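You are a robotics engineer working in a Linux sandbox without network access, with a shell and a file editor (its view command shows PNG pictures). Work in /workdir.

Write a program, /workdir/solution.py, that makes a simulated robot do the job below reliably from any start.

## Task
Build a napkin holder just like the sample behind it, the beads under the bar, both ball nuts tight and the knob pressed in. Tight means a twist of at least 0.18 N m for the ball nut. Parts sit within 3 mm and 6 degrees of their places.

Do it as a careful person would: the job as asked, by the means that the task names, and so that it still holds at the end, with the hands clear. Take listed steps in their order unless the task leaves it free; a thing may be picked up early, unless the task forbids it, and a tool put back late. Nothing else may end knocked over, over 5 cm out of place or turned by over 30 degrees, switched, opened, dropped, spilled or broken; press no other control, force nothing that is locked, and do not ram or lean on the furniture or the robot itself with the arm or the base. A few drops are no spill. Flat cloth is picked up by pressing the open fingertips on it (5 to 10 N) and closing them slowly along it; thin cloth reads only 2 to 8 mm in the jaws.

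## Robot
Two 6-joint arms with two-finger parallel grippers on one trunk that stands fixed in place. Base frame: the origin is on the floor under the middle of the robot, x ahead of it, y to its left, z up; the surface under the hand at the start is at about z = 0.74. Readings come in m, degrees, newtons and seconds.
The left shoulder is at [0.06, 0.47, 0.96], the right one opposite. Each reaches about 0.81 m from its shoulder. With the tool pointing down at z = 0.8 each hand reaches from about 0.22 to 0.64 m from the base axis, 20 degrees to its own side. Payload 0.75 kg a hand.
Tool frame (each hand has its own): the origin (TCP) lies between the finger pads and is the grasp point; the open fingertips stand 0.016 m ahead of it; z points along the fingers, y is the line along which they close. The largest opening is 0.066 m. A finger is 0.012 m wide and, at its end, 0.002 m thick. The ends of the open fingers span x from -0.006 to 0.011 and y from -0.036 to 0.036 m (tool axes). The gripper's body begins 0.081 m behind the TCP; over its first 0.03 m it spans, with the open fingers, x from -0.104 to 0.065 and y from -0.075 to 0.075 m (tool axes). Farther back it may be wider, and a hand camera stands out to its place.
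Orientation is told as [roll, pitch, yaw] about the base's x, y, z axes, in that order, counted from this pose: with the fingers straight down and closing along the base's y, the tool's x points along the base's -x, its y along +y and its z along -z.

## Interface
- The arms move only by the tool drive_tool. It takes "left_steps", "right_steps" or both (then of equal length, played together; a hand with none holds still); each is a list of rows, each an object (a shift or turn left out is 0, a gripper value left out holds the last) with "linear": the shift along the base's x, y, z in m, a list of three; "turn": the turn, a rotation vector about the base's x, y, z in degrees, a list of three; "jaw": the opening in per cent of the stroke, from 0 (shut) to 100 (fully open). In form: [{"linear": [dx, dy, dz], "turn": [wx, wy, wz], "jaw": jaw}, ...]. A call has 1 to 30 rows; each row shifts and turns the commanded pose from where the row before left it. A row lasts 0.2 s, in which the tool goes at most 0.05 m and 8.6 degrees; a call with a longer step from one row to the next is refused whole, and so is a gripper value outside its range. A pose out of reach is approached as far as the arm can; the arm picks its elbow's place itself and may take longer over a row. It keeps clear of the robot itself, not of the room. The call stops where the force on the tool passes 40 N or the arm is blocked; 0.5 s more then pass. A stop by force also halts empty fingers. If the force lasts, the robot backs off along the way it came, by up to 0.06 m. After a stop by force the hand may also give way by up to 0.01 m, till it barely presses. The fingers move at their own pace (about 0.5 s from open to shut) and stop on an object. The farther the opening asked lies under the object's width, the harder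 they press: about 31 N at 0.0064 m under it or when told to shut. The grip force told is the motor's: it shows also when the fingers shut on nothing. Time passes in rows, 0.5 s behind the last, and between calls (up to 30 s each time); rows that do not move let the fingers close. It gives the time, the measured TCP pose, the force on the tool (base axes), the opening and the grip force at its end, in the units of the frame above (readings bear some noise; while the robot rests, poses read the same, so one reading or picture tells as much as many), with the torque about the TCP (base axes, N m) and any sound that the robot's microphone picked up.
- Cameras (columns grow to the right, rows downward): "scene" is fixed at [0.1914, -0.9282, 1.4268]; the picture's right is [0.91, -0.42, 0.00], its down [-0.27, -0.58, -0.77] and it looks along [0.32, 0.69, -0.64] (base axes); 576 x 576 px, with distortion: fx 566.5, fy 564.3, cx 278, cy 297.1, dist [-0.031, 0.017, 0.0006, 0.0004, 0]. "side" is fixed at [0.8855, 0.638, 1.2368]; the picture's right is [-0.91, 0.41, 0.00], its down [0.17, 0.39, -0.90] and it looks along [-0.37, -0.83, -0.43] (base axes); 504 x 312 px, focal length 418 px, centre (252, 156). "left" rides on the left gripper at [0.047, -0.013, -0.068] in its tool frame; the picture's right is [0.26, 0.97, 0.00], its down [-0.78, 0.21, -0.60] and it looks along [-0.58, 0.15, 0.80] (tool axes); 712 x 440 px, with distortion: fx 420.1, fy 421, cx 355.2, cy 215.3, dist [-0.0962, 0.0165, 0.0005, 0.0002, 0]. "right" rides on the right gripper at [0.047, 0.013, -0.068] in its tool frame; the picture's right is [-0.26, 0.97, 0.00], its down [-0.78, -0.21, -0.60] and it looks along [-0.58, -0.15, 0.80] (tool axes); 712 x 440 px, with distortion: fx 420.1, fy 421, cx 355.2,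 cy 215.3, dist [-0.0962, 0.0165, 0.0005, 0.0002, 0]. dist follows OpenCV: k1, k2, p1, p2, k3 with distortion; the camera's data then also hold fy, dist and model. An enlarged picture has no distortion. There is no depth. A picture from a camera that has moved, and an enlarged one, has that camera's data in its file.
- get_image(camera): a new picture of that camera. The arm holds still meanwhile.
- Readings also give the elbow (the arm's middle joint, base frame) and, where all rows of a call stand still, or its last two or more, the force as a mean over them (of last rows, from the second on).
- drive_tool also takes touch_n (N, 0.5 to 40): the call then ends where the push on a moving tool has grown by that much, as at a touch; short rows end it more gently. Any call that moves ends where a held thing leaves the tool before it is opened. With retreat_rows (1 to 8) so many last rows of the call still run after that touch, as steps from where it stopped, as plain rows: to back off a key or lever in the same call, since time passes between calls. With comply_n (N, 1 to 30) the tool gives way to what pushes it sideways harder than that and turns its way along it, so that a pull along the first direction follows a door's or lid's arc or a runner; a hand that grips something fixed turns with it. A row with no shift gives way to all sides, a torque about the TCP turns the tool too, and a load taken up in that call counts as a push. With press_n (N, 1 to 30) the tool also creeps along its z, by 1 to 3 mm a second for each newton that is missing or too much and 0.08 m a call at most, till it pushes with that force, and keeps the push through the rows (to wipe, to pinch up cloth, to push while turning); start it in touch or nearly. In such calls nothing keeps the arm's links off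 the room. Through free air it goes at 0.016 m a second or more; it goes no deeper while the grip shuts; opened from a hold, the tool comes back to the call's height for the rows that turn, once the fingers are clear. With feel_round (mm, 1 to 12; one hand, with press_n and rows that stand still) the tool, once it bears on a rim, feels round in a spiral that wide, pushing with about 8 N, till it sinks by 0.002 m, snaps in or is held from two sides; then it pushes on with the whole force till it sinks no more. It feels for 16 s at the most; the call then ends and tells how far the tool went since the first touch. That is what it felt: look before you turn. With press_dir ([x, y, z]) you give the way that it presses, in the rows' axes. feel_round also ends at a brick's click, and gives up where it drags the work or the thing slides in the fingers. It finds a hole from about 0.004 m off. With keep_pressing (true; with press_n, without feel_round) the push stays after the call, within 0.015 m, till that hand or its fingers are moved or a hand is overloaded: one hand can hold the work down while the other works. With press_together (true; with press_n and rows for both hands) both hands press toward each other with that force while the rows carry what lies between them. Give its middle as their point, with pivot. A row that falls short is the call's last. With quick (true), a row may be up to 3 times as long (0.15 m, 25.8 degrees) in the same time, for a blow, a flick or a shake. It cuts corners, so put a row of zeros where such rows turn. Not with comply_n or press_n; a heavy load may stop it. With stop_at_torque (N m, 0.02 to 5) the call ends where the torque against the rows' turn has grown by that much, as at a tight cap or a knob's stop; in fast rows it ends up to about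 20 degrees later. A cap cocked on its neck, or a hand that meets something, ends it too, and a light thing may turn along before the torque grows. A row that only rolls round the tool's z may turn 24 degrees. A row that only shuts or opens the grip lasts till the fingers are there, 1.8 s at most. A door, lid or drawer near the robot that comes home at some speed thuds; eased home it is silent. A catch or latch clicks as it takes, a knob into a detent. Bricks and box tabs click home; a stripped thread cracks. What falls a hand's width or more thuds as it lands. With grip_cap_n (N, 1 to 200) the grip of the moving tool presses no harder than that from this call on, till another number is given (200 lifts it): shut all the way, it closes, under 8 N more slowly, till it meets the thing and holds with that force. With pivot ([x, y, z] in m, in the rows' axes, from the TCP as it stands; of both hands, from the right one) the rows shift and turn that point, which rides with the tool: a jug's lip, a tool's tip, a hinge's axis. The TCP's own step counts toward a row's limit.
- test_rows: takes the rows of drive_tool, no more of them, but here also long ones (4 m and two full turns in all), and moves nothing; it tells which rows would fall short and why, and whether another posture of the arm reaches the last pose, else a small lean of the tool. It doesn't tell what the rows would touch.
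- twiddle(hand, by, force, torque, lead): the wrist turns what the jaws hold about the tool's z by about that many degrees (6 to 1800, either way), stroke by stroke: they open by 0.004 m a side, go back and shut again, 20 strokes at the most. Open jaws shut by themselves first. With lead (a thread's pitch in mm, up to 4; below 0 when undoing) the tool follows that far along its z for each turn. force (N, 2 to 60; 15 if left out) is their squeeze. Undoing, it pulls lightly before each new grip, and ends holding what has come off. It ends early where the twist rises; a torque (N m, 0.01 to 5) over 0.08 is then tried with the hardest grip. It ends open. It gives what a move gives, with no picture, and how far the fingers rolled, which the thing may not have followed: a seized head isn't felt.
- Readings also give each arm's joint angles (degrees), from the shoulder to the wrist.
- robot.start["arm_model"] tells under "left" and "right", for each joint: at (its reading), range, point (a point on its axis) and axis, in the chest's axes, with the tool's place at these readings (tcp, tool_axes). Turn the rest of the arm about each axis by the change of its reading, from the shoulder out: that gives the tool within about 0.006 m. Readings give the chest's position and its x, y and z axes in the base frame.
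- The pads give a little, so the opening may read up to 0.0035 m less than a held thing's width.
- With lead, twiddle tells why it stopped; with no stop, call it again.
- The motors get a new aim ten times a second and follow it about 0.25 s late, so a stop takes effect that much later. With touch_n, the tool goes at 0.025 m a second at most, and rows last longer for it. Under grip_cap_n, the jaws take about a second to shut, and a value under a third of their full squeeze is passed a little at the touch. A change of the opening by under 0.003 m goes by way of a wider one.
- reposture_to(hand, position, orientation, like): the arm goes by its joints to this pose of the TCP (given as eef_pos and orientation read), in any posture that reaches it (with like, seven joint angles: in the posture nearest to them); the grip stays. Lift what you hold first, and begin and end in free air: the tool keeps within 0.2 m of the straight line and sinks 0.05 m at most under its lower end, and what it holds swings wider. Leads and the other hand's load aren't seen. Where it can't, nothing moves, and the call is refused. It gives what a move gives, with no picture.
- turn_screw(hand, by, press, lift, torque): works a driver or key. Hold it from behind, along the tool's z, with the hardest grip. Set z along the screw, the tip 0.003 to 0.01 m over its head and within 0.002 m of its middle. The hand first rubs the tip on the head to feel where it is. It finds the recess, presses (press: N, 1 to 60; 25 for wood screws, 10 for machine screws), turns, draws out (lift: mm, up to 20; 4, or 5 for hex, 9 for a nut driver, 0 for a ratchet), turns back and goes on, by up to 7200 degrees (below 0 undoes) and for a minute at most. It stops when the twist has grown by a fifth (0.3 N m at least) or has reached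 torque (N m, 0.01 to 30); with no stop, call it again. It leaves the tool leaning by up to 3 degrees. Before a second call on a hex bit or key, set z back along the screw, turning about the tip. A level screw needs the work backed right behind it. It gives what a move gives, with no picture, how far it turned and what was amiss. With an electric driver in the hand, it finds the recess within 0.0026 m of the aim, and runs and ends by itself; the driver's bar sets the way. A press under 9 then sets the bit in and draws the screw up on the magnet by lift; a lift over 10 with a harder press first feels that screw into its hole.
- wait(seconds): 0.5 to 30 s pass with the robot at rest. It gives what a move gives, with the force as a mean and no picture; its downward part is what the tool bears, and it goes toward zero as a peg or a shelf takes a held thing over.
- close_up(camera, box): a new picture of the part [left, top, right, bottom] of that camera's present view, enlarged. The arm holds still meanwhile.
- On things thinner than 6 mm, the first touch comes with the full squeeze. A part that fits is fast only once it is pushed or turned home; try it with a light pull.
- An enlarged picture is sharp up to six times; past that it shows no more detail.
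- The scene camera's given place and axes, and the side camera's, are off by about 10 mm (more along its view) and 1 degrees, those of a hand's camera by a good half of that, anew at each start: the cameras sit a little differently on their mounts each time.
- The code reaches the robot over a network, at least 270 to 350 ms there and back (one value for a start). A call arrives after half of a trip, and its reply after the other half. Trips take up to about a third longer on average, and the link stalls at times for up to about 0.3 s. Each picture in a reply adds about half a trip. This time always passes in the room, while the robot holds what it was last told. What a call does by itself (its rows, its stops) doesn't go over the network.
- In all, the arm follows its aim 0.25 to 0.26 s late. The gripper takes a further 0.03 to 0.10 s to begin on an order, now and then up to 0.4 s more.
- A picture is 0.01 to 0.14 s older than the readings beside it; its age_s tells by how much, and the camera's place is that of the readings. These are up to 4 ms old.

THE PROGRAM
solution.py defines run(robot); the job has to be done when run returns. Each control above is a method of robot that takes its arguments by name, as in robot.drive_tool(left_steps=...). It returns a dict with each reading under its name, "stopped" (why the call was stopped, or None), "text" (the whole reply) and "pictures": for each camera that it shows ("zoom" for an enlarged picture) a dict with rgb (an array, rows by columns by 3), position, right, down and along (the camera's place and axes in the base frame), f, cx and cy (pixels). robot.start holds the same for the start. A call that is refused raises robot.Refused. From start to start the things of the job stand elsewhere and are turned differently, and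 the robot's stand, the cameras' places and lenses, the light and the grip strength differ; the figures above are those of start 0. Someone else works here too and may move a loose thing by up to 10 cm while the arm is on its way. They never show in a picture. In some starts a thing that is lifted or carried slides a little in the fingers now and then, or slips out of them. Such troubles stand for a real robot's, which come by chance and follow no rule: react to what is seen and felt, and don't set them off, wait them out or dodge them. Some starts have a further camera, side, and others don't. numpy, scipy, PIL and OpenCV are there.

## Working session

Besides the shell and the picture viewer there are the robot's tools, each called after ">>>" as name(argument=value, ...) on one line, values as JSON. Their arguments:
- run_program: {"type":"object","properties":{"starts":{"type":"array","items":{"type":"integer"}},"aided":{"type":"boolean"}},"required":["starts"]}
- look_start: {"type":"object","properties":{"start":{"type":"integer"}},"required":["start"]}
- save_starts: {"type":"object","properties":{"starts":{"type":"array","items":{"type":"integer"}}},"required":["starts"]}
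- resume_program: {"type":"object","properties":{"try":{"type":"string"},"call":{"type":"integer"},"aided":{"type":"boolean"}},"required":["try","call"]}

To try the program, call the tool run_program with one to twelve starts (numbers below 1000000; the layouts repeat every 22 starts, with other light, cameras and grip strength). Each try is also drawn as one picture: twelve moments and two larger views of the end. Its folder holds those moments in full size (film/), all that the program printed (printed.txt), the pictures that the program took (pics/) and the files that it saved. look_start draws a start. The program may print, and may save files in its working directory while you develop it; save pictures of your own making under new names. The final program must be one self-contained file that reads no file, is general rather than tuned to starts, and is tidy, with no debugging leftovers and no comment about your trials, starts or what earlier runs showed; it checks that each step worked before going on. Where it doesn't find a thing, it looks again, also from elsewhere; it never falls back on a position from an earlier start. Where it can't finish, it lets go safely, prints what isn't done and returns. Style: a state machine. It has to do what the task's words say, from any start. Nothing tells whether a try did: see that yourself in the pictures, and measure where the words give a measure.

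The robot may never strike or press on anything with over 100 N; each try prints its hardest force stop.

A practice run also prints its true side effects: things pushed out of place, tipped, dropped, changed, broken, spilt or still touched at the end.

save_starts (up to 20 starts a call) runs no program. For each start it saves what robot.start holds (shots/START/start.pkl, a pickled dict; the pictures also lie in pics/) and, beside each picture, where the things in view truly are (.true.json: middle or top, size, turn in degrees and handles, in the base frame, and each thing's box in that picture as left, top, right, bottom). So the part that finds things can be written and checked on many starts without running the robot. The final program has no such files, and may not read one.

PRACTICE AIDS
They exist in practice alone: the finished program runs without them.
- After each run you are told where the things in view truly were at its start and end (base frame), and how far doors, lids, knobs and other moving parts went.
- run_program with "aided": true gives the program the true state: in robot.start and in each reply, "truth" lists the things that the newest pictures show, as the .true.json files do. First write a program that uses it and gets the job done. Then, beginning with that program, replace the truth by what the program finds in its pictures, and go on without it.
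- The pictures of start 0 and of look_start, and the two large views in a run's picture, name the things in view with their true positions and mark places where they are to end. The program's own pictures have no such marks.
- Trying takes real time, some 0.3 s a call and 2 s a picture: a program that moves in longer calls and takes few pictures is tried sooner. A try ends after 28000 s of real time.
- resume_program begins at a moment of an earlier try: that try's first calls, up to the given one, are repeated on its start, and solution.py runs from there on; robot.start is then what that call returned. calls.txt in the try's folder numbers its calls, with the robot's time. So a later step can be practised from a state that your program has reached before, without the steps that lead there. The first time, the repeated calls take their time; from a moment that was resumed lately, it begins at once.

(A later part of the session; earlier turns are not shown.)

```bash
cd /workdir; cat src/i_eyes.py
```

```text
# ---------------------------------------------------------------- looking

WORK = vec(0.17, -0.78, TABLE_Z), vec(0.85, 0.5, TRAY_Z)     # where the arms can get at things
SURE, LIKELY = 0.8, 0.5                                      # the worth of a fit beyond doubt, and of one worth a closer look


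class Eyes:
    """Takes the pictures and keeps the belief and the world in step with them."""

    def __init__(self, robot, belief, world):
        self.robot, self.belief, self.world = robot, belief, world
        self.told_scene = camera_pose(robot.start["pictures"]["scene"])
        belief.reset("scene", np.zeros(6), np.r_[0.01, 0.01, 0.015, vec(1, 1, 1) * DEG])
        self.refuted, self.casts = [], {"scene": [], "left": [], "right": []}

    def cast(self, camera):
        return np.median(self.casts[camera] or [(0, 0)], 0)

    def balance(self, camera, view, fixture):
        """Learn a camera's colour cast from the top of the rack or the tray."""
        pixels = view.project(apply(fixture.T, BASE_AREA))
        pixels = pixels[view.shows(pixels)]
        if fixture.tint is GREY_GREEN and len(pixels) > 300:
            self.casts[camera].append(np.median(-np.diff(np.log(view.sample(pixels) + 4)), 0) - BOARD_HUES)

    def scene_camera(self, error):
        return nudged(self.told_scene, error)

    def scene_views(self, corners=None):
        """The scene camera's picture, followed by enlargements that cover the table between two corners."""
        views = [View(self.robot.get_image(camera="scene")["pictures"]["scene"])]
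        self.align(views)
        if corners is not None:
            x, y = np.meshgrid(*(np.arange(corners[0][i], corners[1][i], 0.02) for i in (0, 1)))
            for box in tiles(views[0], views[0].project(np.c_[x.ravel(), y.ravel(), np.full(x.size, TRAY_Z)])):
                views.append(self.enlarged(box))
        return views

    def enlarged(self, box):
        view = View(self.robot.close_up(camera="scene", box=box)["pictures"]["zoom"], self.cast("scene"))
        view.T = self.scene_camera(self.belief["scene"]) @ inv(self.told_scene) @ view.T
        return view

    def scene_close_up(self, point):
        """An enlargement of the scene camera's picture about a point."""
        view = self.scene_views()[0]
        middle = np.clip(view.project(point)[0], 80, (view.width - 80, view.height - 80))
        return self.enlarged([int(edge) for edge in (*(middle - 80), *(middle + 80))])

    def align(self, views):
        """Give the scene camera's views the pose and the colour cast that it is now believed to have."""
        change = self.scene_camera(self.belief["scene"]) @ inv(views[0].T)
        for view in views:
            view.T, view.cast = change @ view.T, self.cast("scene")

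    def sighting(self, fixture, assumed, camera, names):
        """The pose at which the fixture appears to a camera that is assumed to stand at a given pose."""
        return (lambda *values: assumed @ inv(camera(*values[:-1])) @ level_pose(values[-1], fixture.level)), names + [fixture.name]

    def find_fixture(self, fixture, views, camera, names, corners=WORK):
        """Search the views for a fixture, whatever was known of its place; tells whether it was found."""
        taken = [other for other in self.world.fixtures if other is not fixture and other.found]
        fit = spot_fixture(views, fixture, self.world.dressed(fixture), corners, taken)
        if fit:
            self.belief.reset(fixture.name, vec(*fit.T[:2, 3], yaw_of(fit.T)), vec(0.05, 0.05, 0.2))
            seen, noise = fit.measurement()
            self.belief.update(*self.sighting(fixture, views[0].T, camera, names), seen, noise + spread(0.0005, 0.1))
        return fit is not None

    def confirm(self, fixture, views):
        """Tells whether the scene camera's views show a fixture where it is believed to stand."""
        function, names = self.sighting(fixture, views[0].T, self.scene_camera, ["scene"])
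        flat = overhead(views, *around(fixture.T[:3, 3], 0.23), 0.0015)
        fit = locate(flat, self.world.dressed(fixture), fixture.T, spread((0.004, 0.004, 0.003), (0.5, 0.5, 1.5)),
                     self.world.screens(flat, fixture.T, 0.2, fixture, *(part for part in self.world.parts if part.seat)))
        log("confirm", fixture.name, "%.2f/%d" % (fit.support, fit.count), difference(fit.T, fixture.T) * U6)  #dbg
        if fit.support < 0.55:
            return False
        self.belief.loosen(fixture.name, vec(0.001, 0.001, 0.5 * DEG))
        seen, noise = fit.measurement()
        return self.belief.update(function, names, seen, noise + spread(0.001, 0.2), 60) < 60

    def base_drawn(self, T, rod):
        """The base has been drawn to about T by a rod, and may have turned about that more or less than foreseen."""
        self.belief.reset("base", vec(*T[:2, 3], yaw_of(T)), vec(0.003, 0.003, 0.01))
        swivel = np.r_[np.cross(UP, -T[:3, :3] @ RODS[rod])[:2], 1] * 6 * DEG
        self.belief.covariance[np.ix_(*[self.belief.slots["base"]] * 2)] += np.outer(swivel, swivel)

    def hand_view(self, arm, picture=None):
        picture = picture or self.robot.get_image(camera=arm.hand)["pictures"][arm.hand]
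        arm.q = arm.agreed(arm.q, camera_pose(picture) @ inv(arm.told_mount), 0.5)
        view = View(picture, self.cast(arm.hand))
        view.T = arm.mount
        view.blind = cv2.dilate(view.covered(finger_solids(arm.width), SAME).astype(np.uint8), np.ones((7, 7), np.uint8)) > 0
        view.T = arm.T @ arm.mount
        return view

    def learn_mount(self, arm, picture=None):
        """Tell from the outline of the fingers how the camera sits on the hand; tells whether they were made out."""
        view = View(picture or self.robot.get_image(camera=arm.hand)["pictures"][arm.hand])
        assumed = view.T = arm.mount
        fit = locate(view, [(finger_edges(arm.width), SAME)], SAME, spread(0.007, 0.6, assumed[:3, 3], SAME))
        log("mount", arm.hand, fit.support, fit.count)  #dbg
        if fit.support > 0.5:
            seen, noise = fit.measurement()
            self.belief.update(lambda error: assumed @ inv(nudged(arm.told_mount, error)), arm.names[2:], seen,
                               noise + spread(0.0004, 0.25))
        return fit.support > 0.5

    def outline_shown(self, view, fixture, T):
        """How many points of a fixture's outline the view would show if its camera stood at T."""
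        view = copy.copy(view)
        view.T = T
        members, screens = self.world.landmarks(view, fixture)
        return len(contour(view, members, fixture.T, screens)[0])

    def displays(self, view, part):
        """Whether the view would show enough of a part to tell by."""
        screens = self.world.screens(view, part.T, part.kind.length / 2 + 0.01, part)
        return len(contour(view, part.members, part.T, screens, 3.0)[0]) > 45

    def look(self, arm):
        """Take a picture with the hand's camera and learn from the fixtures in it; view.marks lists those made out."""
        view = self.hand_view(arm)
        camera = arm.camera_function(arm.q)
        report = []  #dbg
        for fixture in self.world.fixtures[:3]:
            self.belief.loosen(fixture.name, fixture.loose)
            function, names = self.sighting(fixture, view.T, camera, arm.names)
            T, doubt = self.belief.predict(function, names)
            if self.outline_shown(view, fixture, view.T) < 70:
                continue
            members, screens = self.world.landmarks(view, fixture)
            floor = spread(0.0002, 0.04, view.T[:3, 3], T)
            doubt = doubt * 2 + floor * 4
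            fit = locate(view, members, T, doubt, screens, np.trace(doubt[:3, :3]) > 0.003 ** 2)
            if fit.support < 0.7:
                shifted_fit = locate(view, members, T, doubt + spread((0.012, 0.012, 1e-4), (0.01, 0.01, 5)), screens)
                if shifted_fit.support > max(fit.support + 0.12, 0.65) and shifted_fit.count > 100:
                    fit = shifted_fit
                    self.belief.loosen(fixture.name, vec(0.02, 0.02, 0.15))
                    report.append("shifted")  #dbg
            seen, noise = fit.measurement()
            surprise = -1  #dbg
            if fit.support > 0.55:
                surprise = self.belief.update(function, names, seen, noise + floor, 30)
                if surprise > 30 and fit.support > 0.7:
                    self.belief.loosen(fixture.name, vec(0.005, 0.005, 0.05))
                    surprise = self.belief.update(function, names, seen, noise + floor, 60)
                    report.append("loosened")  #dbg
                if surprise < 60:
                    view.marks.append(fixture)
                view.T = arm.T @ arm.mount
                self.balance(arm.hand, view, fixture)
            report.append("%s %.2f/%d/%.0f" % (fixture.name, fit.support, fit.count, surprise))  #dbg
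        log("look", arm.hand, *report)  #dbg
        note_view(self, arm, view)  #dbg
        return view

    def check_hold(self, view, arm):
        """Measure how the held part sits in the fingers; tells whether it could be made out."""
        part = arm.held
        pad = apply(arm.T, TIP - mm(0, 0, 3))
        fit = None
        fits = []  #dbg
        for shift, turn, enough in ((0.001, 2.0, 0.8), (0.004, 9.0, 0.7), (0.012, 9.0, 0)):
            axes = np.kron(np.eye(2), arm.T[:3, :3])
            turns_by = 0.02 if part.kind is NUT else vec(0.35, 1, 0.35) * turn
            doubt = carried(axes @ spread((shift, 0.0004, shift), turns_by) @ axes.T, pad, part.T[:3, 3])
            other = locate(view, part.members, part.T, doubt, (), shift > 0.002)
            fits.append(other)  #dbg
            if fit is None or other.support > fit.support + 0.08 and other.support * other.count > 28:
                fit = other
            if fit.support > enough:
                break
        log("hold", part.kind.name, [(round(f.support, 2), f.count) for f in fits], difference(inv(arm.T) @ fit.T, part.local) * U6)  #dbg
        if fit.support > 0.5:
            part.move(fit.T, arm=arm)
        note_part(part)  #dbg
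        return fit.support > 0.5

    def follow_bar(self, view):
        """Move the knob's seat to where the view shows the bar, which has some play on its rods."""
        seat, bar = self.world.seats[-1], next(part for part in self.world.parts if part.kind is BAR)
        fit = match_part(view, self.world, bar, shifted(seat.T, -UP * BAR.high[2]),
                         spread((0.001, 0.001, 0.0003), (0.3, 0.3, 0.5)), False)
        offset = apply(inv(seat.fixture.T), fit.T[:3, 3])[:2]
        log("bar", "%.2f/%d" % (fit.support, fit.count), offset * 1e3)  #dbg
        if fit.support > 0.75 and norm(offset) < 0.003:
            seat.local[:2, 3] = offset

    def inspect(self, view, seat, least=LIKELY):
        """Measure how high the part stands in a seat; tells whether it is there."""
        part = seat.part
        T = pose(seat.T[:3, 3] + UP * (part.T - seat.T)[2, 3], part.T[:3, :3])
        tilt = 2.5 if part.kind.length > 0.06 else 1.0
        doubt = spread((0.0005, 0.0005, 0.003), (tilt, tilt, 0.7), T[:3, 3] - UP * part.kind.depth, T)
        fit = match_part(view, self.world, part, T, doubt)
        log("inspect", part.kind.name, "%.2f %.2f/%d" % (fit.worth, fit.support, fit.count), difference(fit.T, pose(seat.T[:3, 3], T[:3, :3])) * U6)  #dbg
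        if fit.worth > least:
            part.move(fit.T, seat)
        note_part(part)  #dbg
        return fit.worth > least

    def follow_nut(self, arm, seat):
        """Find the nut that the hand works on, which also tells where its rod has got to; tells whether it is there."""
        view, nut = self.hand_view(arm), seat.part
        fit = locate(view, nut.members, nut.T, spread((0.004, 0.004, 0.003), 0.1))
        log("nut", "%.2f/%d" % (fit.support, fit.count), (fit.T - seat.T)[:3, 3] * 1e3, "in hand", apply(inv(arm.T), fit.T[:3, 3]) * 1e3)  #dbg
        note_view(self, arm, view)  #dbg
        if fit.support > 0.62:
            self.base_drawn(shifted(seat.fixture.T, (fit.T - seat.T)[:3, 3]), int(seat.local[0, 3] > 0))
            nut.move(fit.T, seat)
        note_part(nut)  #dbg
        return fit.support > 0.62

    def search(self, view, part, zone):
        """The best fit of a loose part in an overhead view, among all the ways in which it can lie."""
        kind, best = part.kind, None
        for rests in (kind.rests[:1], kind.rests[1:]):
            if rests and (best is None or best.worth < SURE):
                fits = spot_part(view, self.world, part, rests, 4, zone) + [best] * bool(best)
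                best = max(fits, key=lambda fit: fit.worth, default=None)
        return best

    def refind(self, view, part, reach):
        """Find a part in a hand's picture, within reach of where it was thought to be; tells whether it is there."""
        T, world = part.T, self.world
        fit = match_part(view, world, part, T, spread((0.002, 0.002, 0.0005), (0.7, 0.7, 1) if part.seat else (1.5, 1.5, 2)))
        log("refind", part.kind.name, "%.2f %.2f/%d" % (fit.worth, fit.support, fit.count), difference(fit.T, T) * U6)  #dbg
        if not part.seat and fit.support > 0.88 and fit.count > 60:
            fit.worth = max(fit.worth, 0.7)
        seated = part.seat is not None and fit.worth > LIKELY
        if not seated and (fit.worth < SURE or part.kind.length > 0.1):
            flat = overhead([view], *around(T[:3, 3], reach + part.kind.length / 2 + 0.01), 0.001)
            for rest in part.kind.rests:
                for rough in spot_part(flat, world, part, [rest], 4,
                                       lambda points: np.linalg.norm((points - T[:3, 3])[:, :2], axis=1) < reach)[:1]:
                    turned = pose(UP * rest[2, 3], rough.T[:3, :3])
                    other = identify(view, world, Relief(world.things(part)), part, view.project(rough.T[:3, 3]), turned)
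                    log("  other", "%.2f %.2f %.2f/%d" % (rough.worth, other.worth, other.support, other.count), difference(other.T, T) * U6)  #dbg
                    fit = other if other.worth > fit.worth + 0.02 else fit
                if fit.worth > SURE:
                    break
        found = fit.worth > LIKELY and fit.count > 30
        if found:
            part.move(fit.T, part.seat if seated else None)
        note_part(part)  #dbg
        return found

    def doubted(self, kind, points):
        """Whether a part of this kind has been looked for in vain at each of the points."""
        places = [place for other, place in self.refuted if other is kind]
        return np.any([np.linalg.norm((points - place)[..., :2], axis=-1) < 0.015 for place in places], 0)

    def find_parts(self, views, parts, margin, corners=WORK):
        """Make sure of these parts, and look for the missing ones in the rack and up to margin outside the fixtures' outline."""
        world = self.world
        flat = overhead(views, *corners, 0.001)
        for part in [part for part in parts if part.local is not None and steep(flat, part.T[:3, 3])]:
            if match_part(flat, world, part, part.T, spread((0.003, 0.003, 0.001), (0.7, 0.7, 2))).worth < 0.8 * LIKELY:
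                log("gone", part.kind.name, part.T[:3, 3])  #dbg
                part.lose()
        self.find_stored(flat, parts)
        for sure in (True, False):
            absent = set()
            for part in sorted(parts, key=lambda part: -part.kind.length):
                if part.local is None and part.kind not in absent:
                    fit = self.search(flat, part, lambda points: (world.beyond(points) < margin) & steep(flat, points)
                                      & ~self.doubted(part.kind, points))
                    log("search", part.kind.name, fit and (round(float(fit.worth), 2), fit.T[:3, 3] * 1e3, fit.T[2, :3]))  #dbg
                    least = SURE if sure or part.kind is RAIL else 0.72 if part.kind.tint in (PALE, DARK) else LIKELY
                    if fit and fit.worth > least:
                        part.move(fit.T)
                    else:
                        absent.add(part.kind)
                        parts = [other for other in parts if other.kind is not part.kind or fit and fit.worth > LIKELY / 2]

    def review(self, views):
        """See whether the spindles that no rail holds still stand; those that don't seem to have to be checked again."""
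        world = self.world
        flat = overhead(views, *around(world.base.T[:3, 3], 0.2), 0.001)
        rails = [seat.local[0, 3] for seat in world.seats if seat.kind is RAIL and seat.part]
        for seat in world.seats:
            if seat.done and seat.kind in SPINDLES and seat.local[0, 3] not in rails:
                fit = match_part(flat, world, seat.part, seat.T, spread(0.001, 0.5), False)
                log("review", seat.kind.name, "%.2f %.2f/%d" % (fit.worth, fit.support, fit.count))  #dbg
                seat.done = fit.support > 0.5

    def find_seated(self, view, parts, seats):
        """Look for missing parts in these seats."""
        for seat, part in itertools.product(seats, parts):
            if not seat.part and part.local is None and part.kind is seat.kind:
                part.move(seat.T, seat)
                if not self.inspect(view, seat, 0.62):
                    part.move(None)

    def find_stored(self, view, parts):
        """Look for missing parts in the rack; a spindle's wood is judged against the rack's own colour."""
        ground = view.project(apply(self.world.rack.T, BASE_AREA))
        ground = ground[view.shows(ground)]
        for seat in self.world.stores:
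            kinds = SPINDLES if seat.kind in SPINDLES else [seat.kind]
            missing = [part for part in parts if part.local is None and part.kind in kinds]
            if missing and not seat.part and len(ground) > 50 and steep(view, seat.T[:3, 3]):
                fit = match_part(view, self.world, missing[0], seat.T, spread(0.001, 0.5), False)
                v, u = np.nonzero(within(view, fit.pixels))
                if fit.support > 0.62 and fit.count > 20 and len(u):
                    pale = paleness(view, np.c_[u, v]) - paleness(view, ground) > 0.95
                    kind = min(kinds, key=lambda kind: (bool(self.doubted(kind, seat.T[:3, 3])), (kind.tint is PALE) != pale))
                    log("stored", kind.name, "%.2f %.2f" % (fit.support, paleness(view, np.c_[u, v]) - paleness(view, ground)))  #dbg
                    for part in [part for part in missing if part.kind is kind and (pale or kind in SPINDLES)][:1]:
                        part.move(seat.T, seat)

    def sample_woods(self, view):
        """How pale each of the sample's spindles looks beside the others; not a number for those that are hidden.

        From above, their tips show in the rails' holes; a view from lower down shows their sides."""
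        sample, woods = self.world.sample, []
        fit = locate(view, sample.members, sample.T, spread((0.005, 0.005, 0.002), (0.3, 0.3, 1)))
        eye = apply(inv(fit.T), view.T[:3, 3])
        overhead_view = unit(eye - UP * 0.08)[2] > 0.66
        tip = np.array([1.2 * MM * heading(angle) for angle in range(6)]) + UP * (PALE_SPINDLE.high[2] + 0.0007)
        for shape, M in sample.members:
            if any(shape is kind.shape for kind in SPINDLES):
                side = np.outer(np.linspace(-27, 27, 28) * MM, UP) + 0.007 * unit((eye - M[:3, 3]) * vec(1, 1, 0))
                points = M[:3, 3] + (tip if overhead_view else side)
                hidden = np.any([other.hides(apply(inv(N), eye), apply(inv(N), points), 0.002) for other, N in sample.members
                                 if (other is NUT.shape if overhead_view else N is not M)], 0)
                pixels = view.project(apply(fit.T, points))
                pixels = pixels[view.shows(pixels) & ~hidden]
                woods.append(paleness(view, pixels) if len(pixels) > 5 and fit.support > 0.6 else math.nan)
        woods = np.array(woods)
        log("sample", "%.2f/%d" % (fit.support, fit.count), unit(eye - UP * 0.08)[2], woods)  #dbg
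        return woods - (np.nanmin(woods) + np.nanmax(woods)) / 2 if np.isfinite(woods).sum() > 3 else woods * math.nan
```

```bash
cd /workdir; cat src/k_hands.py
```

```text
# ---------------------------------------------------------------- handling

ROD_GRASPS = sum((pinch(14, floor, tilt, cost=floor / 40) for floor in (28, 55, 82) for tilt in (0, 12, 24, 36, 45)), [])
NUT_GRASPS = sum((pinch(25, 86, tilt) for tilt in (0, 12, 24, 36)), [])
PROBES = [np.zeros(3)] * 3 + [radius * MM * heading((k + radius) * 2.1) for radius in (1.1, 1.6, 2.2) for k in range(3)]
WOUND_BACK = 162 * DEG      # how far the last joint turns to each side in a stroke on a nut
NUT_DEPTH, NUT_JAW = 0.005, 0.037     # how far ahead of the tool's origin a nut is gripped, and the opening between strokes
TIGHT = 0.18                # N m


class Hands:
    """What the arms can do: get about, look, take, put down, put in, press, screw and pull."""

    def __init__(self, world, eyes, planner):
        self.world, self.eyes, self.planner, self.arms = world, eyes, planner, planner.arms

    # getting about

    def above(self, arm, T, height, step=0.025):
        """Joint angles that rise from T by up to that height, drawn toward the shoulder as far as the arm's length asks."""
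        inward, path = unit((arm.shoulder - T[:3, 3]) * vec(1, 1, 0)), []
        for z in np.linspace(0, height, math.ceil(height / step) + 1)[1:]:
            tries = (arm.joints_for(shifted(T, UP * z + inward * d), 4 * DEG) for d in np.arange(0, 0.1, 0.004))
            path += list(itertools.islice((q for q in tries if q is not None), 1))
        return path

    def headroom(self, arm, path, relief, width):
        poses = np.array([arm.tool_at(q) for q in path])
        points = list(hand_points(poses, width, 0.0))
        if arm.held:
            points.append(spread_out(poses @ arm.held.local, arm.held.kind.bulk))
        return min(relief.rooms(np.hstack(points), 19)[0].min(), clear_of_beam(poses).min() + 0.012)

    def go(self, arm, T, jaw=None, height=0.0):
        """Go to that height over a pose: up, across at the lowest level that is clear, and down."""
        end = arm.joints_for(T, 4 * DEG)
        if end is None:
            raise Trouble(f"the {arm.hand} hand cannot get there")
        relief, width = Relief(self.world.things()), max(arm.width, jaw or 0)
        rising = [arm.planned] + self.above(arm, arm.tool_at(arm.planned), 0.2)
        sinking = ([end] + self.above(arm, T, height))[-1:]
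        sinking += self.above(arm, arm.tool_at(sinking[0]), 0.2)
        ways = []
        for level in np.arange(TABLE_Z, 1.15, 0.02):
            up, down = (path[:1] + [q for q in path[1:] if arm.tool_at(q)[2, 3] < level] for path in (rising, sinking))
            if not ways or (len(up), len(down)) != (len(ways[-1][1]), len(ways[-1][2])):
                ways.append((self.headroom(arm, up[-1:] + arm.swing(up[-1], down[-1], 0.015), relief, width), up, down))
                if ways[-1][0] > 0.014:
                    break
        room, up, down = max(ways, key=lambda way: way[0])
        log("go", arm.hand, T[:3, 3], "room %.0f" % (room * 1e3), len(up), len(down))  #dbg
        if room < 0.002:
            raise Trouble(f"the {arm.hand} hand has no clear way")
        if len(up) > 1 and jaw is not None:
            arm.drive(up[1:])
            up = up[-1:]
        arm.drive(up[1:] + up[1:][-1:] + arm.swing(up[-1], down[-1], 0.032 if arm.held else 0.044) + down[::-1], jaw)

    def park(self, arm):
        side = math.copysign(1, arm.shoulder[1])
        T = pose(arm.shoulder + vec(0.2, side * 0.1, 0.09), tool_axes(side * 1.6))
        if norm((arm.T - T)[:3, 3]) > 0.03:
            self.go(arm, T)

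    def travel(self, arm, T, jaw=None, height=0.0):
        for other in self.arms:
            if other is not arm:
                self.park(other)
        self.go(arm, T, jaw, height)

    def view(self, arm, target, distance=0.3, turn=0, slope=20):
        """Look at a point from that far, turned from the arm's own direction and sloping by about so many degrees."""
        radial = math.atan2(*(target - arm.shoulder)[1::-1])
        ray = arm.mount[:3, :3] @ unit(vec(0, -0.2, 1))
        ways = np.array(list(itertools.product(range(-150, 151, 15), range(0, 51, 10), distance + vec(0, 0.04, 0.08))))
        axes = (tool_axes(radial + a * DEG, (b - 24) * DEG) for a, b, _ in ways)
        poses = np.array([pose(target - R @ (ray * way[2] + arm.mount[:3, 3]), R) for R, way in zip(axes, ways)])
        cost = arm.strain(poses) + (((ways - (turn, slope, distance)) / (40, 15, 0.04)) ** 2).sum(1)
        cost[poses[:, 2, 3] < 0.93] = np.inf
        if not np.isfinite(cost.min()):
            return None
        self.travel(arm, poses[cost.argmin()], None if arm.held else STROKE)
        return self.eyes.look(arm)

    def nearest(self, point):
        """The arm that has something in hand, or else the one nearer to the point."""
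        return min(self.arms, key=lambda arm: (not arm.held, norm(point - arm.shoulder)))

    def hover(self, arm, T, target, jaw):
        """Go to a pose over T, clear of the target, from which the camera has that in view, and look."""
        poses = np.array([shifted(T, UP * up - T[:3, 2] * back + T[:3, 0] * vec(1, 1, 0) * aside)
                          for up in (0, 0.018, 0.036, 0.06, 0.09) for back in (0, 0.02, 0.04) for aside in (0, 0.025, 0.05)])
        seen = np.array([apply(inv(P @ arm.mount), target) for P in poses])
        relief, height = Relief(self.world.things()), poses[:, 2, 3] - T[2, 3]
        low = height < max(0.034, relief.top(target, 3) + 0.012 - apply(T, TIP)[2])
        cost = (np.maximum(np.abs(np.arctan2(seen[:, 1], seen[:, 2])) / DEG - 17, 0) / 4) ** 2 + 9 * low
        cost += 15 * np.linalg.norm((poses - T)[:, :3, 3], axis=1)
        cost += arm.strain(poses) + crowding(relief, shifted(poses, -UP * 0.012), jaw, 0.0)
        self.travel(arm, poses[cost.argmin()] if np.isfinite(cost.min()) else shifted(T, UP * 0.04), jaw)
        return self.eyes.look(arm)

    def sight(self, arm, fixture, insist=True):
        """Make sure of how the held part sits and of the fixture's place, if need be from nearby where more of that shows."""
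        eyes, start = self.eyes, arm.tool_at(arm.planned)
        view = eyes.look(arm)
        if arm.held:
            eyes.check_hold(view, arm)
            if arm.held.kind is KNOB:
                eyes.follow_bar(view)
            if arm.width < arm.held.grasp.width - 0.0036:
                raise Trouble(f"the {arm.held.kind.name} has slid in the fingers")
        if fixture in view.marks or not insist and eyes.outline_shown(view, fixture, view.T) < 150:
            return
        relief, gaze, choices = Relief(self.world.things()), view.rays(view.centre - (0, 0.35 * view.f[1]))[0], []
        for up, share in itertools.product((0.03, 0.06, 0.1), (0, 0.25, 0.5, 0.75, 1)):
            offset = (fixture.T - view.T)[:3, 3] - UP * up
            shift = UP * up + share * (offset - gaze * offset[2] / min(gaze[2], -0.4)) * vec(1, 1, 0)
            q = arm.joints_for(shifted(start, shift))
            if q is not None and self.headroom(arm, [q], relief, arm.width) > 0.004:
                shown = eyes.outline_shown(view, fixture, shifted(view.T, shift))
                choices += [(1000 * norm(shift) - min(shown, 220), shifted(start, shift))] * (shown > 85)
        for _, T in sorted(choices, key=lambda choice: choice[0])[:6:2]:
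            self.go(arm, T)
            if fixture in eyes.look(arm).marks:
                return self.go(arm, start, height=0.008)
        if choices or fixture is self.world.base:
            raise Trouble(f"the {fixture.name} is not where it was")

    def poise(self, arm, T):
        """From nearby, come over the pose and down into it, ready to go on down."""
        q, offset = arm.joints_for(T, 6 * DEG), apply(arm.T, TIP) - apply(T, TIP)
        if q is None:
            raise Trouble(f"the {arm.hand} hand cannot get there")
        over = arm.joints_for(shifted(T, UP * offset[2]), 6 * DEG) if offset[2] > 0.012 and norm(offset[:2]) > 0.005 else None
        path = [] if over is None else arm.swing(arm.planned, over, 0.025) + [over]
        arm.drive(path + arm.swing(arm.planned if over is None else over, q, 0.025), run_up=arm.sides(q, -UP))

    def lower(self, arm, depth, pace=0.004):
        count = max(math.ceil(abs(depth) / pace), 1)
        if arm.slide([-UP * depth / count] * count, rest=1)["stopped"]:
            raise Trouble(f"the {arm.hand} hand ran into something")

    def rise(self, arm, height):
        """Go straight up by that height, however far the command had been ahead of the tool."""
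        arm.planned = arm.q
        arm.drive(self.above(arm, arm.T, height, 0.006), rest=1)

    def descend(self, arm, point, level, pace=0.005):
        """Go down till the point of the tool is at the level or is held up; tells by how much it stays above."""
        spare, depth = 0.008, apply(arm.T, point)[2] - level
        for _ in range(4):
            if depth < 0.0008 or spare < 0:
                break
            self.lower(arm, depth, pace)
            depth = apply(arm.T, point)[2] - level
            spare -= depth
        return depth

    def come_down(self, arm, T, point, within=0.0008, clear=0.0):
        """Go straight down into the pose from above it, where the tool is clear; tells by how much the tool stays short."""
        self.poise(arm, shifted(T, UP * max(clear, 0.02)))
        if clear > 0.02:
            arm.settle(shifted(T, UP * clear), point, 0.002)
            self.lower(arm, clear - 0.02, 0.007)
        arm.settle(shifted(T, UP * 0.02), point, within)
        short = self.descend(arm, point, apply(T, point)[2])
        log("down", difference(arm.T @ pose(point), T @ pose(point)) * U6, arm.force)  #dbg
        return short

    # taking and leaving

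    def regard(self, view, part, reach=0.03):
        """Make sure of a loose part's place in a view."""
        if not self.eyes.refind(view, part, reach):
            if self.eyes.displays(view, part):
                self.eyes.refuted.append((part.kind, part.T[:3, 3]))
            part.lose()
            raise Trouble(f"a {part.kind.name} is not where it was")

    def approach(self, arm, T, part, jaw):
        """Hover over T and make sure of the part's place: from there, or from farther off if too little of it shows."""
        view = self.hover(arm, T, apply(T, TIP), jaw)
        if self.eyes.displays(view, part):
            return self.regard(view, part)
        start = arm.tool_at(arm.planned)
        self.regard(self.view(arm, part.T[:3, 3], 0.22) or view, part)
        self.go(arm, start, jaw)

    def pick(self, move):
        """Take the part, or find that it lies otherwise than the move supposed."""
        arm, part, plain = move.arm, move.part, move.grasp.plain
        for _ in range(3):
            self.approach(arm, move.taking, part, plain.width + 2 * move.grasp.gap + 0.001)
            grasps = [grasp for grasp in part.kind.grasps if grasp.plain is plain]
            new = self.planner.takes(arm, part, Relief(self.world.things(part)), grasps, move.taking).get(plain)
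            if not new or new.effort > move.effort + 2.5:
                return False
            change, gap = difference(new.taking, move.taking), move.grasp.gap
            move.taking, move.grasp = new.taking, new.grasp
            if norm(change[:3]) < 0.01 and norm(change[3:]) < 16 * DEG and gap == move.grasp.gap:
                break
        part.failed.append((arm, plain))
        clear = apply(part.T, part.kind.bulk)[:, 2].max() + 0.008 - apply(move.taking, TIP)[2]
        if self.come_down(arm, move.taking, TIP, clear=clear * (clear > 0.024)) > 0.0025:
            raise Trouble(f"the fingers did not get down beside the {part.kind.name}")
        if abs(apply(inv(arm.T) @ move.taking, TIP)[1]) > 0.0016:
            arm.planned = arm.q
            arm.drive(arm.straight(arm.T, move.taking, 0.002) or [], rest=1)
            log("centred", difference(arm.T @ pose(TIP), move.taking @ pose(TIP)) * U6, "y %.1f" % (apply(inv(arm.T) @ move.taking, TIP)[1] * 1e3), arm.force)  #dbg
        gentle = part.seat is not None and move.grasp is not plain
        arm.play([], 0.0, **({"grip_cap_n": 5} if gentle else {}))
        log("grip %.1f %.1f" % (arm.width * 1e3, arm.squeeze), difference(arm.T, move.taking) * U6, arm.force)  #dbg
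        if not -0.0042 < arm.width - plain.width < 0.001 + 0.004 * gentle:
            arm.play([], plain.width + 2 * move.grasp.gap, grip_cap_n=200)
            raise Trouble(f"the fingers did not close on the {part.kind.name}")
        offset = apply(inv(arm.T) @ move.taking, TIP) - TIP
        part.move(arm.T @ pose(offset * vec(1, 0, 1)) @ inv(plain.T), arm=arm)
        part.grasp = plain
        self.rise(arm, 0.022)
        log("lift", difference(arm.T, move.taking) * U6, arm.force)  #dbg
        if gentle:
            arm.play([], 0.0, grip_cap_n=200)
        part.failed.pop()
        return True

    def letting_go(self, arm, spot, lift, seat=None):
        """The tool's pose that has the held part at the spot, in the handiest of the turns that are alike."""
        part = arm.held
        grasp, relief = Grasp(inv(part.local), part.grasp.width), Relief(self.world.things())
        for drop in DROPS[:1 if seat else None]:
            poses = shifted(spot, UP * drop) @ part.kind.alike
            found = options(arm, poses, [grasp], relief, lift, marks=marks_of(seat), tight=True)
            if found:
                return found[grasp][1]
        raise Trouble(f"the {part.kind.name} cannot be put there as it is held")

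    def let_go(self, arm, T, seat=None):
        part = arm.held
        arm.relax(0.0)
        part.move(T, seat)
        arm.play([], part.grasp.width + 0.008)

    def set_down(self, arm, spot):
        part = arm.held
        self.travel(arm, self.letting_go(arm, spot, 0.022), height=0.04)
        self.eyes.check_hold(self.eyes.look(arm), arm)
        if self.come_down(arm, self.letting_go(arm, spot, 0.022), part.local[:3, 3], 0.003) > 0.004:
            raise Trouble(f"the {part.kind.name} met something on its way down")
        self.let_go(arm, Relief(self.world.things()).lay(part.kind, part.T))
        self.rise(arm, 0.02)

    def drag(self, move):
        """Draw a part along the table under the shut fingertips, or find that it lies otherwise than the move supposed."""
        arm, part, before = move.arm, move.part, move.part.T
        self.approach(arm, move.taking, part, 0.0)
        slip, shift = (part.T - before)[:3, 3], move.shift
        if norm(slip) > 0.005 or abs(abs(part.T[2, 2]) - abs(before[2, 2])) > 0.3:
            return
        self.come_down(arm, shifted(move.taking, slip - UP * 0.0015), TIP)
        path = arm.straight(arm.T, shifted(arm.T, shift + 0.006 * unit(shift)), 0.005, 6 * DEG)
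        if not path:
            raise Trouble(f"the {arm.hand} hand cannot get there")
        arm.planned, start = arm.q, arm.T
        arm.drive([arm.q] * 7 + path[:23], press_n=3, press_dir=[0, 0, -1])
        log("dragged", difference(arm.T, start) * U6, shift * 1e3, arm.force)  #dbg
        arm.lose_aim()
        part.move(shifted(move.spot, (slip + (arm.T - start)[:3, 3] - shift) * vec(1, 1, 0)))
        self.rise(arm, 0.03)
        self.regard(self.view(arm, part.T[:3, 3], 0.22) or self.eyes.look(arm), part, 0.02 + norm(shift))

    def put_down(self, arm, spot):
        """Get rid of the held part gently: at its spot, without one at any free place, at worst right where the hand is."""
        with contextlib.suppress(Trouble):
            if spot is None:
                for free, _ in self.planner.spots(BEAD, [arm], arm.T[:3, 3], Relief(self.world.things()))[:1]:
                    self.travel(arm, pose(free[:3, 3] + UP * 0.1, tool_axes(math.atan2(*(free[:3, 3] - arm.shoulder)[1::-1]))))
            else:
                self.travel(arm, self.letting_go(arm, spot, 0.022), height=0.04)
        part = arm.held
        if part:
            points = np.vstack([apply(part.T, part.kind.bulk), hand_points(arm.T[None], arm.width, 0.0)[0][0]])
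            with contextlib.suppress(Trouble):
                self.descend(arm, TIP, apply(arm.T, TIP)[2] - Relief(self.world.things()).rooms(points, 1)[0], 0.008)
            self.let_go(arm, part.T)

    # putting in

    def height(self, part, seat):
        return part.T[2, 3] - seat.T[2, 3]

    def sink(self, arm, seat, entry):
        """Let the held part gently down past a height at which it has to find its way in; tells whether it did."""
        part, borne = arm.held, 0.0
        for _ in range(5):
            over = self.height(part, seat) - entry
            if over < -0.0035 or arm.force[2] > 6 or borne > 5:
                break
            if over > 0.001:
                self.lower(arm, over + 0.0035, 0.003)
            else:
                borne += 2.5
                arm.bear(2.5, rest=1)
            log("sink", difference(part.T, shifted(seat.T, UP * entry))[:3] * 1e3, arm.force, borne)  #dbg
        return self.height(part, seat) < entry - 0.003

    def enter(self, arm, seat, placed):
        """Bring the held part over a seat and start it in; placed is the part's pose there, in the seat's axes.

        Where it comes to bear on the rim, it is lifted and tried again, a little to one side after another."""
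        part, entry, drift = arm.held, seat.entries[0], np.zeros(3)
        span, foot = part.kind.high[0] * (part.kind.length > 0.06), -placed[2, :3] * part.kind.depth

        def tool(offset=0.0):
            return shifted(seat.T @ placed, UP * (entry + 0.006) + offset) @ inv(part.local)
        self.travel(arm, tool(), height=0.016)
        self.sight(arm, seat.fixture)
        for attempt, probe in enumerate(PROBES):
            self.poise(arm, tool(probe - drift))
            self.sight(arm, seat.fixture, attempt % 3 == 2)
            arm.settle(tool(probe - drift), apply(part.local, foot), 0.0006, span)
            if self.sink(arm, seat, entry):
                return
            drift += 0.4 * (apply(part.T, foot) - seat.T[:3, 3] - probe) * vec(1, 1, 0)
            drift *= min(1.0, 0.001 / norm(drift))
            self.rise(arm, 0.012)
        raise Trouble(f"the {part.kind.name} does not go in")

    def thread(self, arm, seat, entry):
        """Sway the held part slowly down past a further height; where it is caught and bears hard, it is eased off first."""
        part = arm.held
        self.descend(arm, part.local[:3, 3], seat.T[2, 3] + entry + 0.003, 0.006)
        for attempt in range(20):
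            log("second", (part.T - shifted(seat.T, UP * entry))[:3, 3] * 1e3, arm.force)  #dbg
            if self.height(part, seat) < entry - 0.003:
                return
            if arm.force[2] > 6.5 + 0.3 * attempt:
                self.rise(arm, 0.004)
                arm.drive(arm.straight(arm.T, shifted(arm.T, -UP * 0.0015), 0.002) or [])
                log("eased", (part.T - shifted(seat.T, UP * entry))[:3, 3] * 1e3, arm.force)  #dbg
            arm.sway(np.r_[(2.3 + 0.1 * attempt) * MM * heading(1.2 * attempt), UP * (attempt % 2) * DEG], 0.0022)
        self.rise(arm, 0.025)
        raise Trouble(f"the {part.kind.name} does not go over the spindles")

    def insert(self, arm, seat):
        """Bring the held part down into a seat, as far as it goes by itself; tells its pose there in the seat's axes."""
        part, arm.snapped = arm.held, False
        placed = inv(seat.T) @ self.letting_go(arm, seat.T, seat.entries[0] + 0.005, seat) @ part.local
        self.enter(arm, seat, placed)
        for entry in seat.entries[1:]:
            self.thread(arm, seat, entry)
        short = 0.002 * (seat.kind is KNOB)     # it is to snap in under the push, where that is heard
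        self.descend(arm, part.local[:3, 3], seat.T[2, 3] + short, 0.007 if seat.entries[-1] > 0.02 else 0.003)
        log("in", difference(part.T, seat.T @ placed) * U6, arm.force)  #dbg
        return placed

    def push(self, arm, seat):
        """Press down on a part as hard as its seat asks, the harder the more often it has stood too high."""
        arm.bear(min(max(seat.push, 10) + 4 * seat.failures, 32) - max(arm.force[2] - 3, 0), rest=2)
        seat.fast |= arm.snapped
        log("push", arm.T[:3, 3] * 1e3, arm.force)  #dbg

    def put_in(self, arm, seat, final):
        part = arm.held
        placed = self.insert(arm, seat)
        if final and seat.push:
            log("before", arm.T[:3, 3] * 1e3)  #dbg
            self.push(arm, seat)
        self.let_go(arm, shifted(seat.T @ placed, UP * max(self.height(part, seat), 0)), seat)

    def poke(self, seat, point):
        """Press on a point of a seated part with the shut fingertips; tells with which arm, if any can."""
        relief = Relief(self.world.things(seat.part))
        found = [(cost + grasp.cost, arm, T) for arm in self.arms
                 for grasp, (cost, T) in options(arm, pose(point) @ UPRIGHT, POKES, relief, 0.022, marks=marks_of(seat)).items()]
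        if not found:
            return None
        _, arm, T = min(found, key=lambda item: item[0])
        local, arm.snapped = inv(seat.fixture.T) @ T, False
        self.travel(arm, T, 0.0, 0.035)
        self.sight(arm, seat.fixture)
        self.come_down(arm, shifted(seat.fixture.T @ local, -UP * 0.002), TIP)
        self.push(arm, seat)
        arm.relax(0.0)
        return arm

    # screwing

    def winding(self, arm, point):
        """The upright pose over a point from which the last joint has a whole stroke before it."""
        poses = np.array([pose(point, tool_axes(a * DEG)) for a in range(0, 360, 2)])
        miss = np.abs(arm.solve(poses)[:, 5] + WOUND_BACK)
        if np.isnan(miss).all():
            raise Trouble(f"the {arm.hand} hand cannot get there")
        return poses[np.nanargmin(miss)]

    def start_nut(self, arm, seat):
        """Set the held nut on its rod and give it the first turn."""
        nut = arm.held
        R = self.winding(arm, seat.T[:3, 3] + UP * seat.entries[0])[:3, :3]
        self.enter(arm, seat, inv(seat.T) @ pose(seat.T[:3, 3], R @ nut.local[:3, :3]))
        arm.roll(WOUND_BACK - arm.q[5], 20 * DEG)
        arm.relax(0.005)
        nut.move(shifted(seat.T, UP * 0.005), seat)
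        seat.snug = False
        arm.play([], NUT_JAW)

    def reach_nut(self, seat):
        """Come down with open fingers about a nut that is on its rod."""
        arm = self.nearest(seat.T[:3, 3])
        self.travel(arm, self.winding(arm, seat.part.T[:3, 3] + UP * NUT_DEPTH), NUT_JAW, 0.035)
        self.wind_back(arm, seat)
        return arm

    def wind_back(self, arm, seat):
        """Turn the open fingers back for a new stroke, and see to it that the nut is well between them."""
        arm.roll(-WOUND_BACK - arm.q[5], 23.5 * DEG)
        for slack in (1.0, 1.0, 1.2, 1.5):
            if not self.eyes.follow_nut(arm, seat):
                seat.part.lose()
                raise Trouble("the ball nut is not on its rod")
            place = seat.part.T[:3, 3]
            if (np.abs(apply(inv(arm.T), place) - UP * NUT_DEPTH) < slack * mm(2, 3, 4.5)).all():
                return
            arm.planned = arm.q
            self.come_down(arm, self.winding(arm, place + UP * NUT_DEPTH), np.zeros(3))
            arm.relax(0.001)
        raise Trouble("the fingers do not come to stand about the ball nut")

    def grip_nut(self, arm):
        arm.play([], 0.0)
        if abs(arm.width - 0.023) > 0.003:
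            arm.play([], NUT_JAW)
            raise Trouble("the fingers did not close on the ball nut")

    def stroke(self, arm, rate):
        """Grip the nut, spin it and let it go; tells whether it met resistance."""
        self.grip_nut(arm)
        stop = arm.roll(2 * WOUND_BACK, rate, stop_at_torque=0.1)["stopped"]
        log("twist", bool(stop), "q6 %.0f" % (arm.q[5] / DEG), arm.moment, arm.force, "w %.1f" % (arm.width * 1e3))  #dbg
        snug = bool(stop) or arm.moment[2] > 0.16
        if not snug:
            arm.idling.append(arm.moment[2])
        arm.play([], NUT_JAW)
        return snug

    def wrench(self, arm, press):
        """Twist the nut on in small steps, pressing so that the base stays; tells what twist it has surely withstood.

        Readings are noisy, so the fewer of them agree on a twist, the more is taken off it."""
        self.grip_nut(arm)
        arm.bear(press)
        readings, twist = [], 0.0
        while len(readings) < 14 and twist < TIGHT + 0.02 * (len(readings) < 10):
            arm.roll(3 * DEG, 1.5 * DEG)
            readings.append(arm.moment[2] - np.mean(arm.idling))
            twist = max([twist] + [np.mean(readings[-n:]) - 0.045 / math.sqrt(n) for n in range(2, len(readings) + 1)])
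        log("WRENCH", press, "%.3f idle %.3f grip %.1f" % (twist, np.mean(arm.idling), arm.squeeze), np.array(readings), arm.force)  #dbg
        arm.bear(-press)
        arm.play([], NUT_JAW)
        arm.relax(0.0)
        return twist

    # moving the base

    def pull(self, rod, poses):
        """Draw the base along by one of its rods, so that it goes through about these poses."""
        base = self.world.base
        places = [apply(T, RODS[rod]) for T in [base.T] + poses]
        distance = self.planner.distances(np.array(places))
        arm = self.arms[distance.max(1).argmin()]
        offset = places[distance[self.arms.index(arm)].argmax()] - places[0]
        capped = any(seat.kind is NUT and seat.part and norm((seat.T[:3, 3] - places[0])[:2]) < 0.01 for seat in self.world.seats)
        grasps, thickness, jaw = (NUT_GRASPS, 0.023, NUT_JAW) if capped else (ROD_GRASPS, 0.005, 0.026)
        found = options(arm, pose(places[0]) @ UPRIGHT, grasps, Relief(self.world.things()), 0.03, tight=True)
        found = [(cost + grasp.cost + min(arm.strain(shifted(T, offset)), 9), T) for grasp, (cost, T) in found.items()]
        if not found:
            raise Trouble("the base's rod cannot be reached")
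        T = min(found, key=lambda item: item[0])[1]
        self.travel(arm, T, jaw, ROD_TOP + BASE_Z + 0.025 + 0.015 * capped - apply(T, TIP)[2])
        self.sight(arm, base)
        self.come_down(arm, shifted(T, apply(base.T, RODS[rod]) - places[0]), TIP, 0.0015)
        arm.play([], 0.0)
        if abs(arm.width - thickness) > 0.003:
            arm.play([], jaw)
            raise Trouble("the fingers did not close on the base's rod")
        start, path, goal = arm.T, [], base.T
        for a, b, after in zip(places, places[1:], poses):
            piece = arm.straight(shifted(start, a - places[0]), shifted(start, b - places[0]), 0.006)
            if piece is None:
                break
            path, goal = path + piece, after
        self.eyes.base_drawn(goal, rod)
        try:
            arm.drive(path, rest=1)
        finally:
            arm.play([], jaw)
        return arm
```

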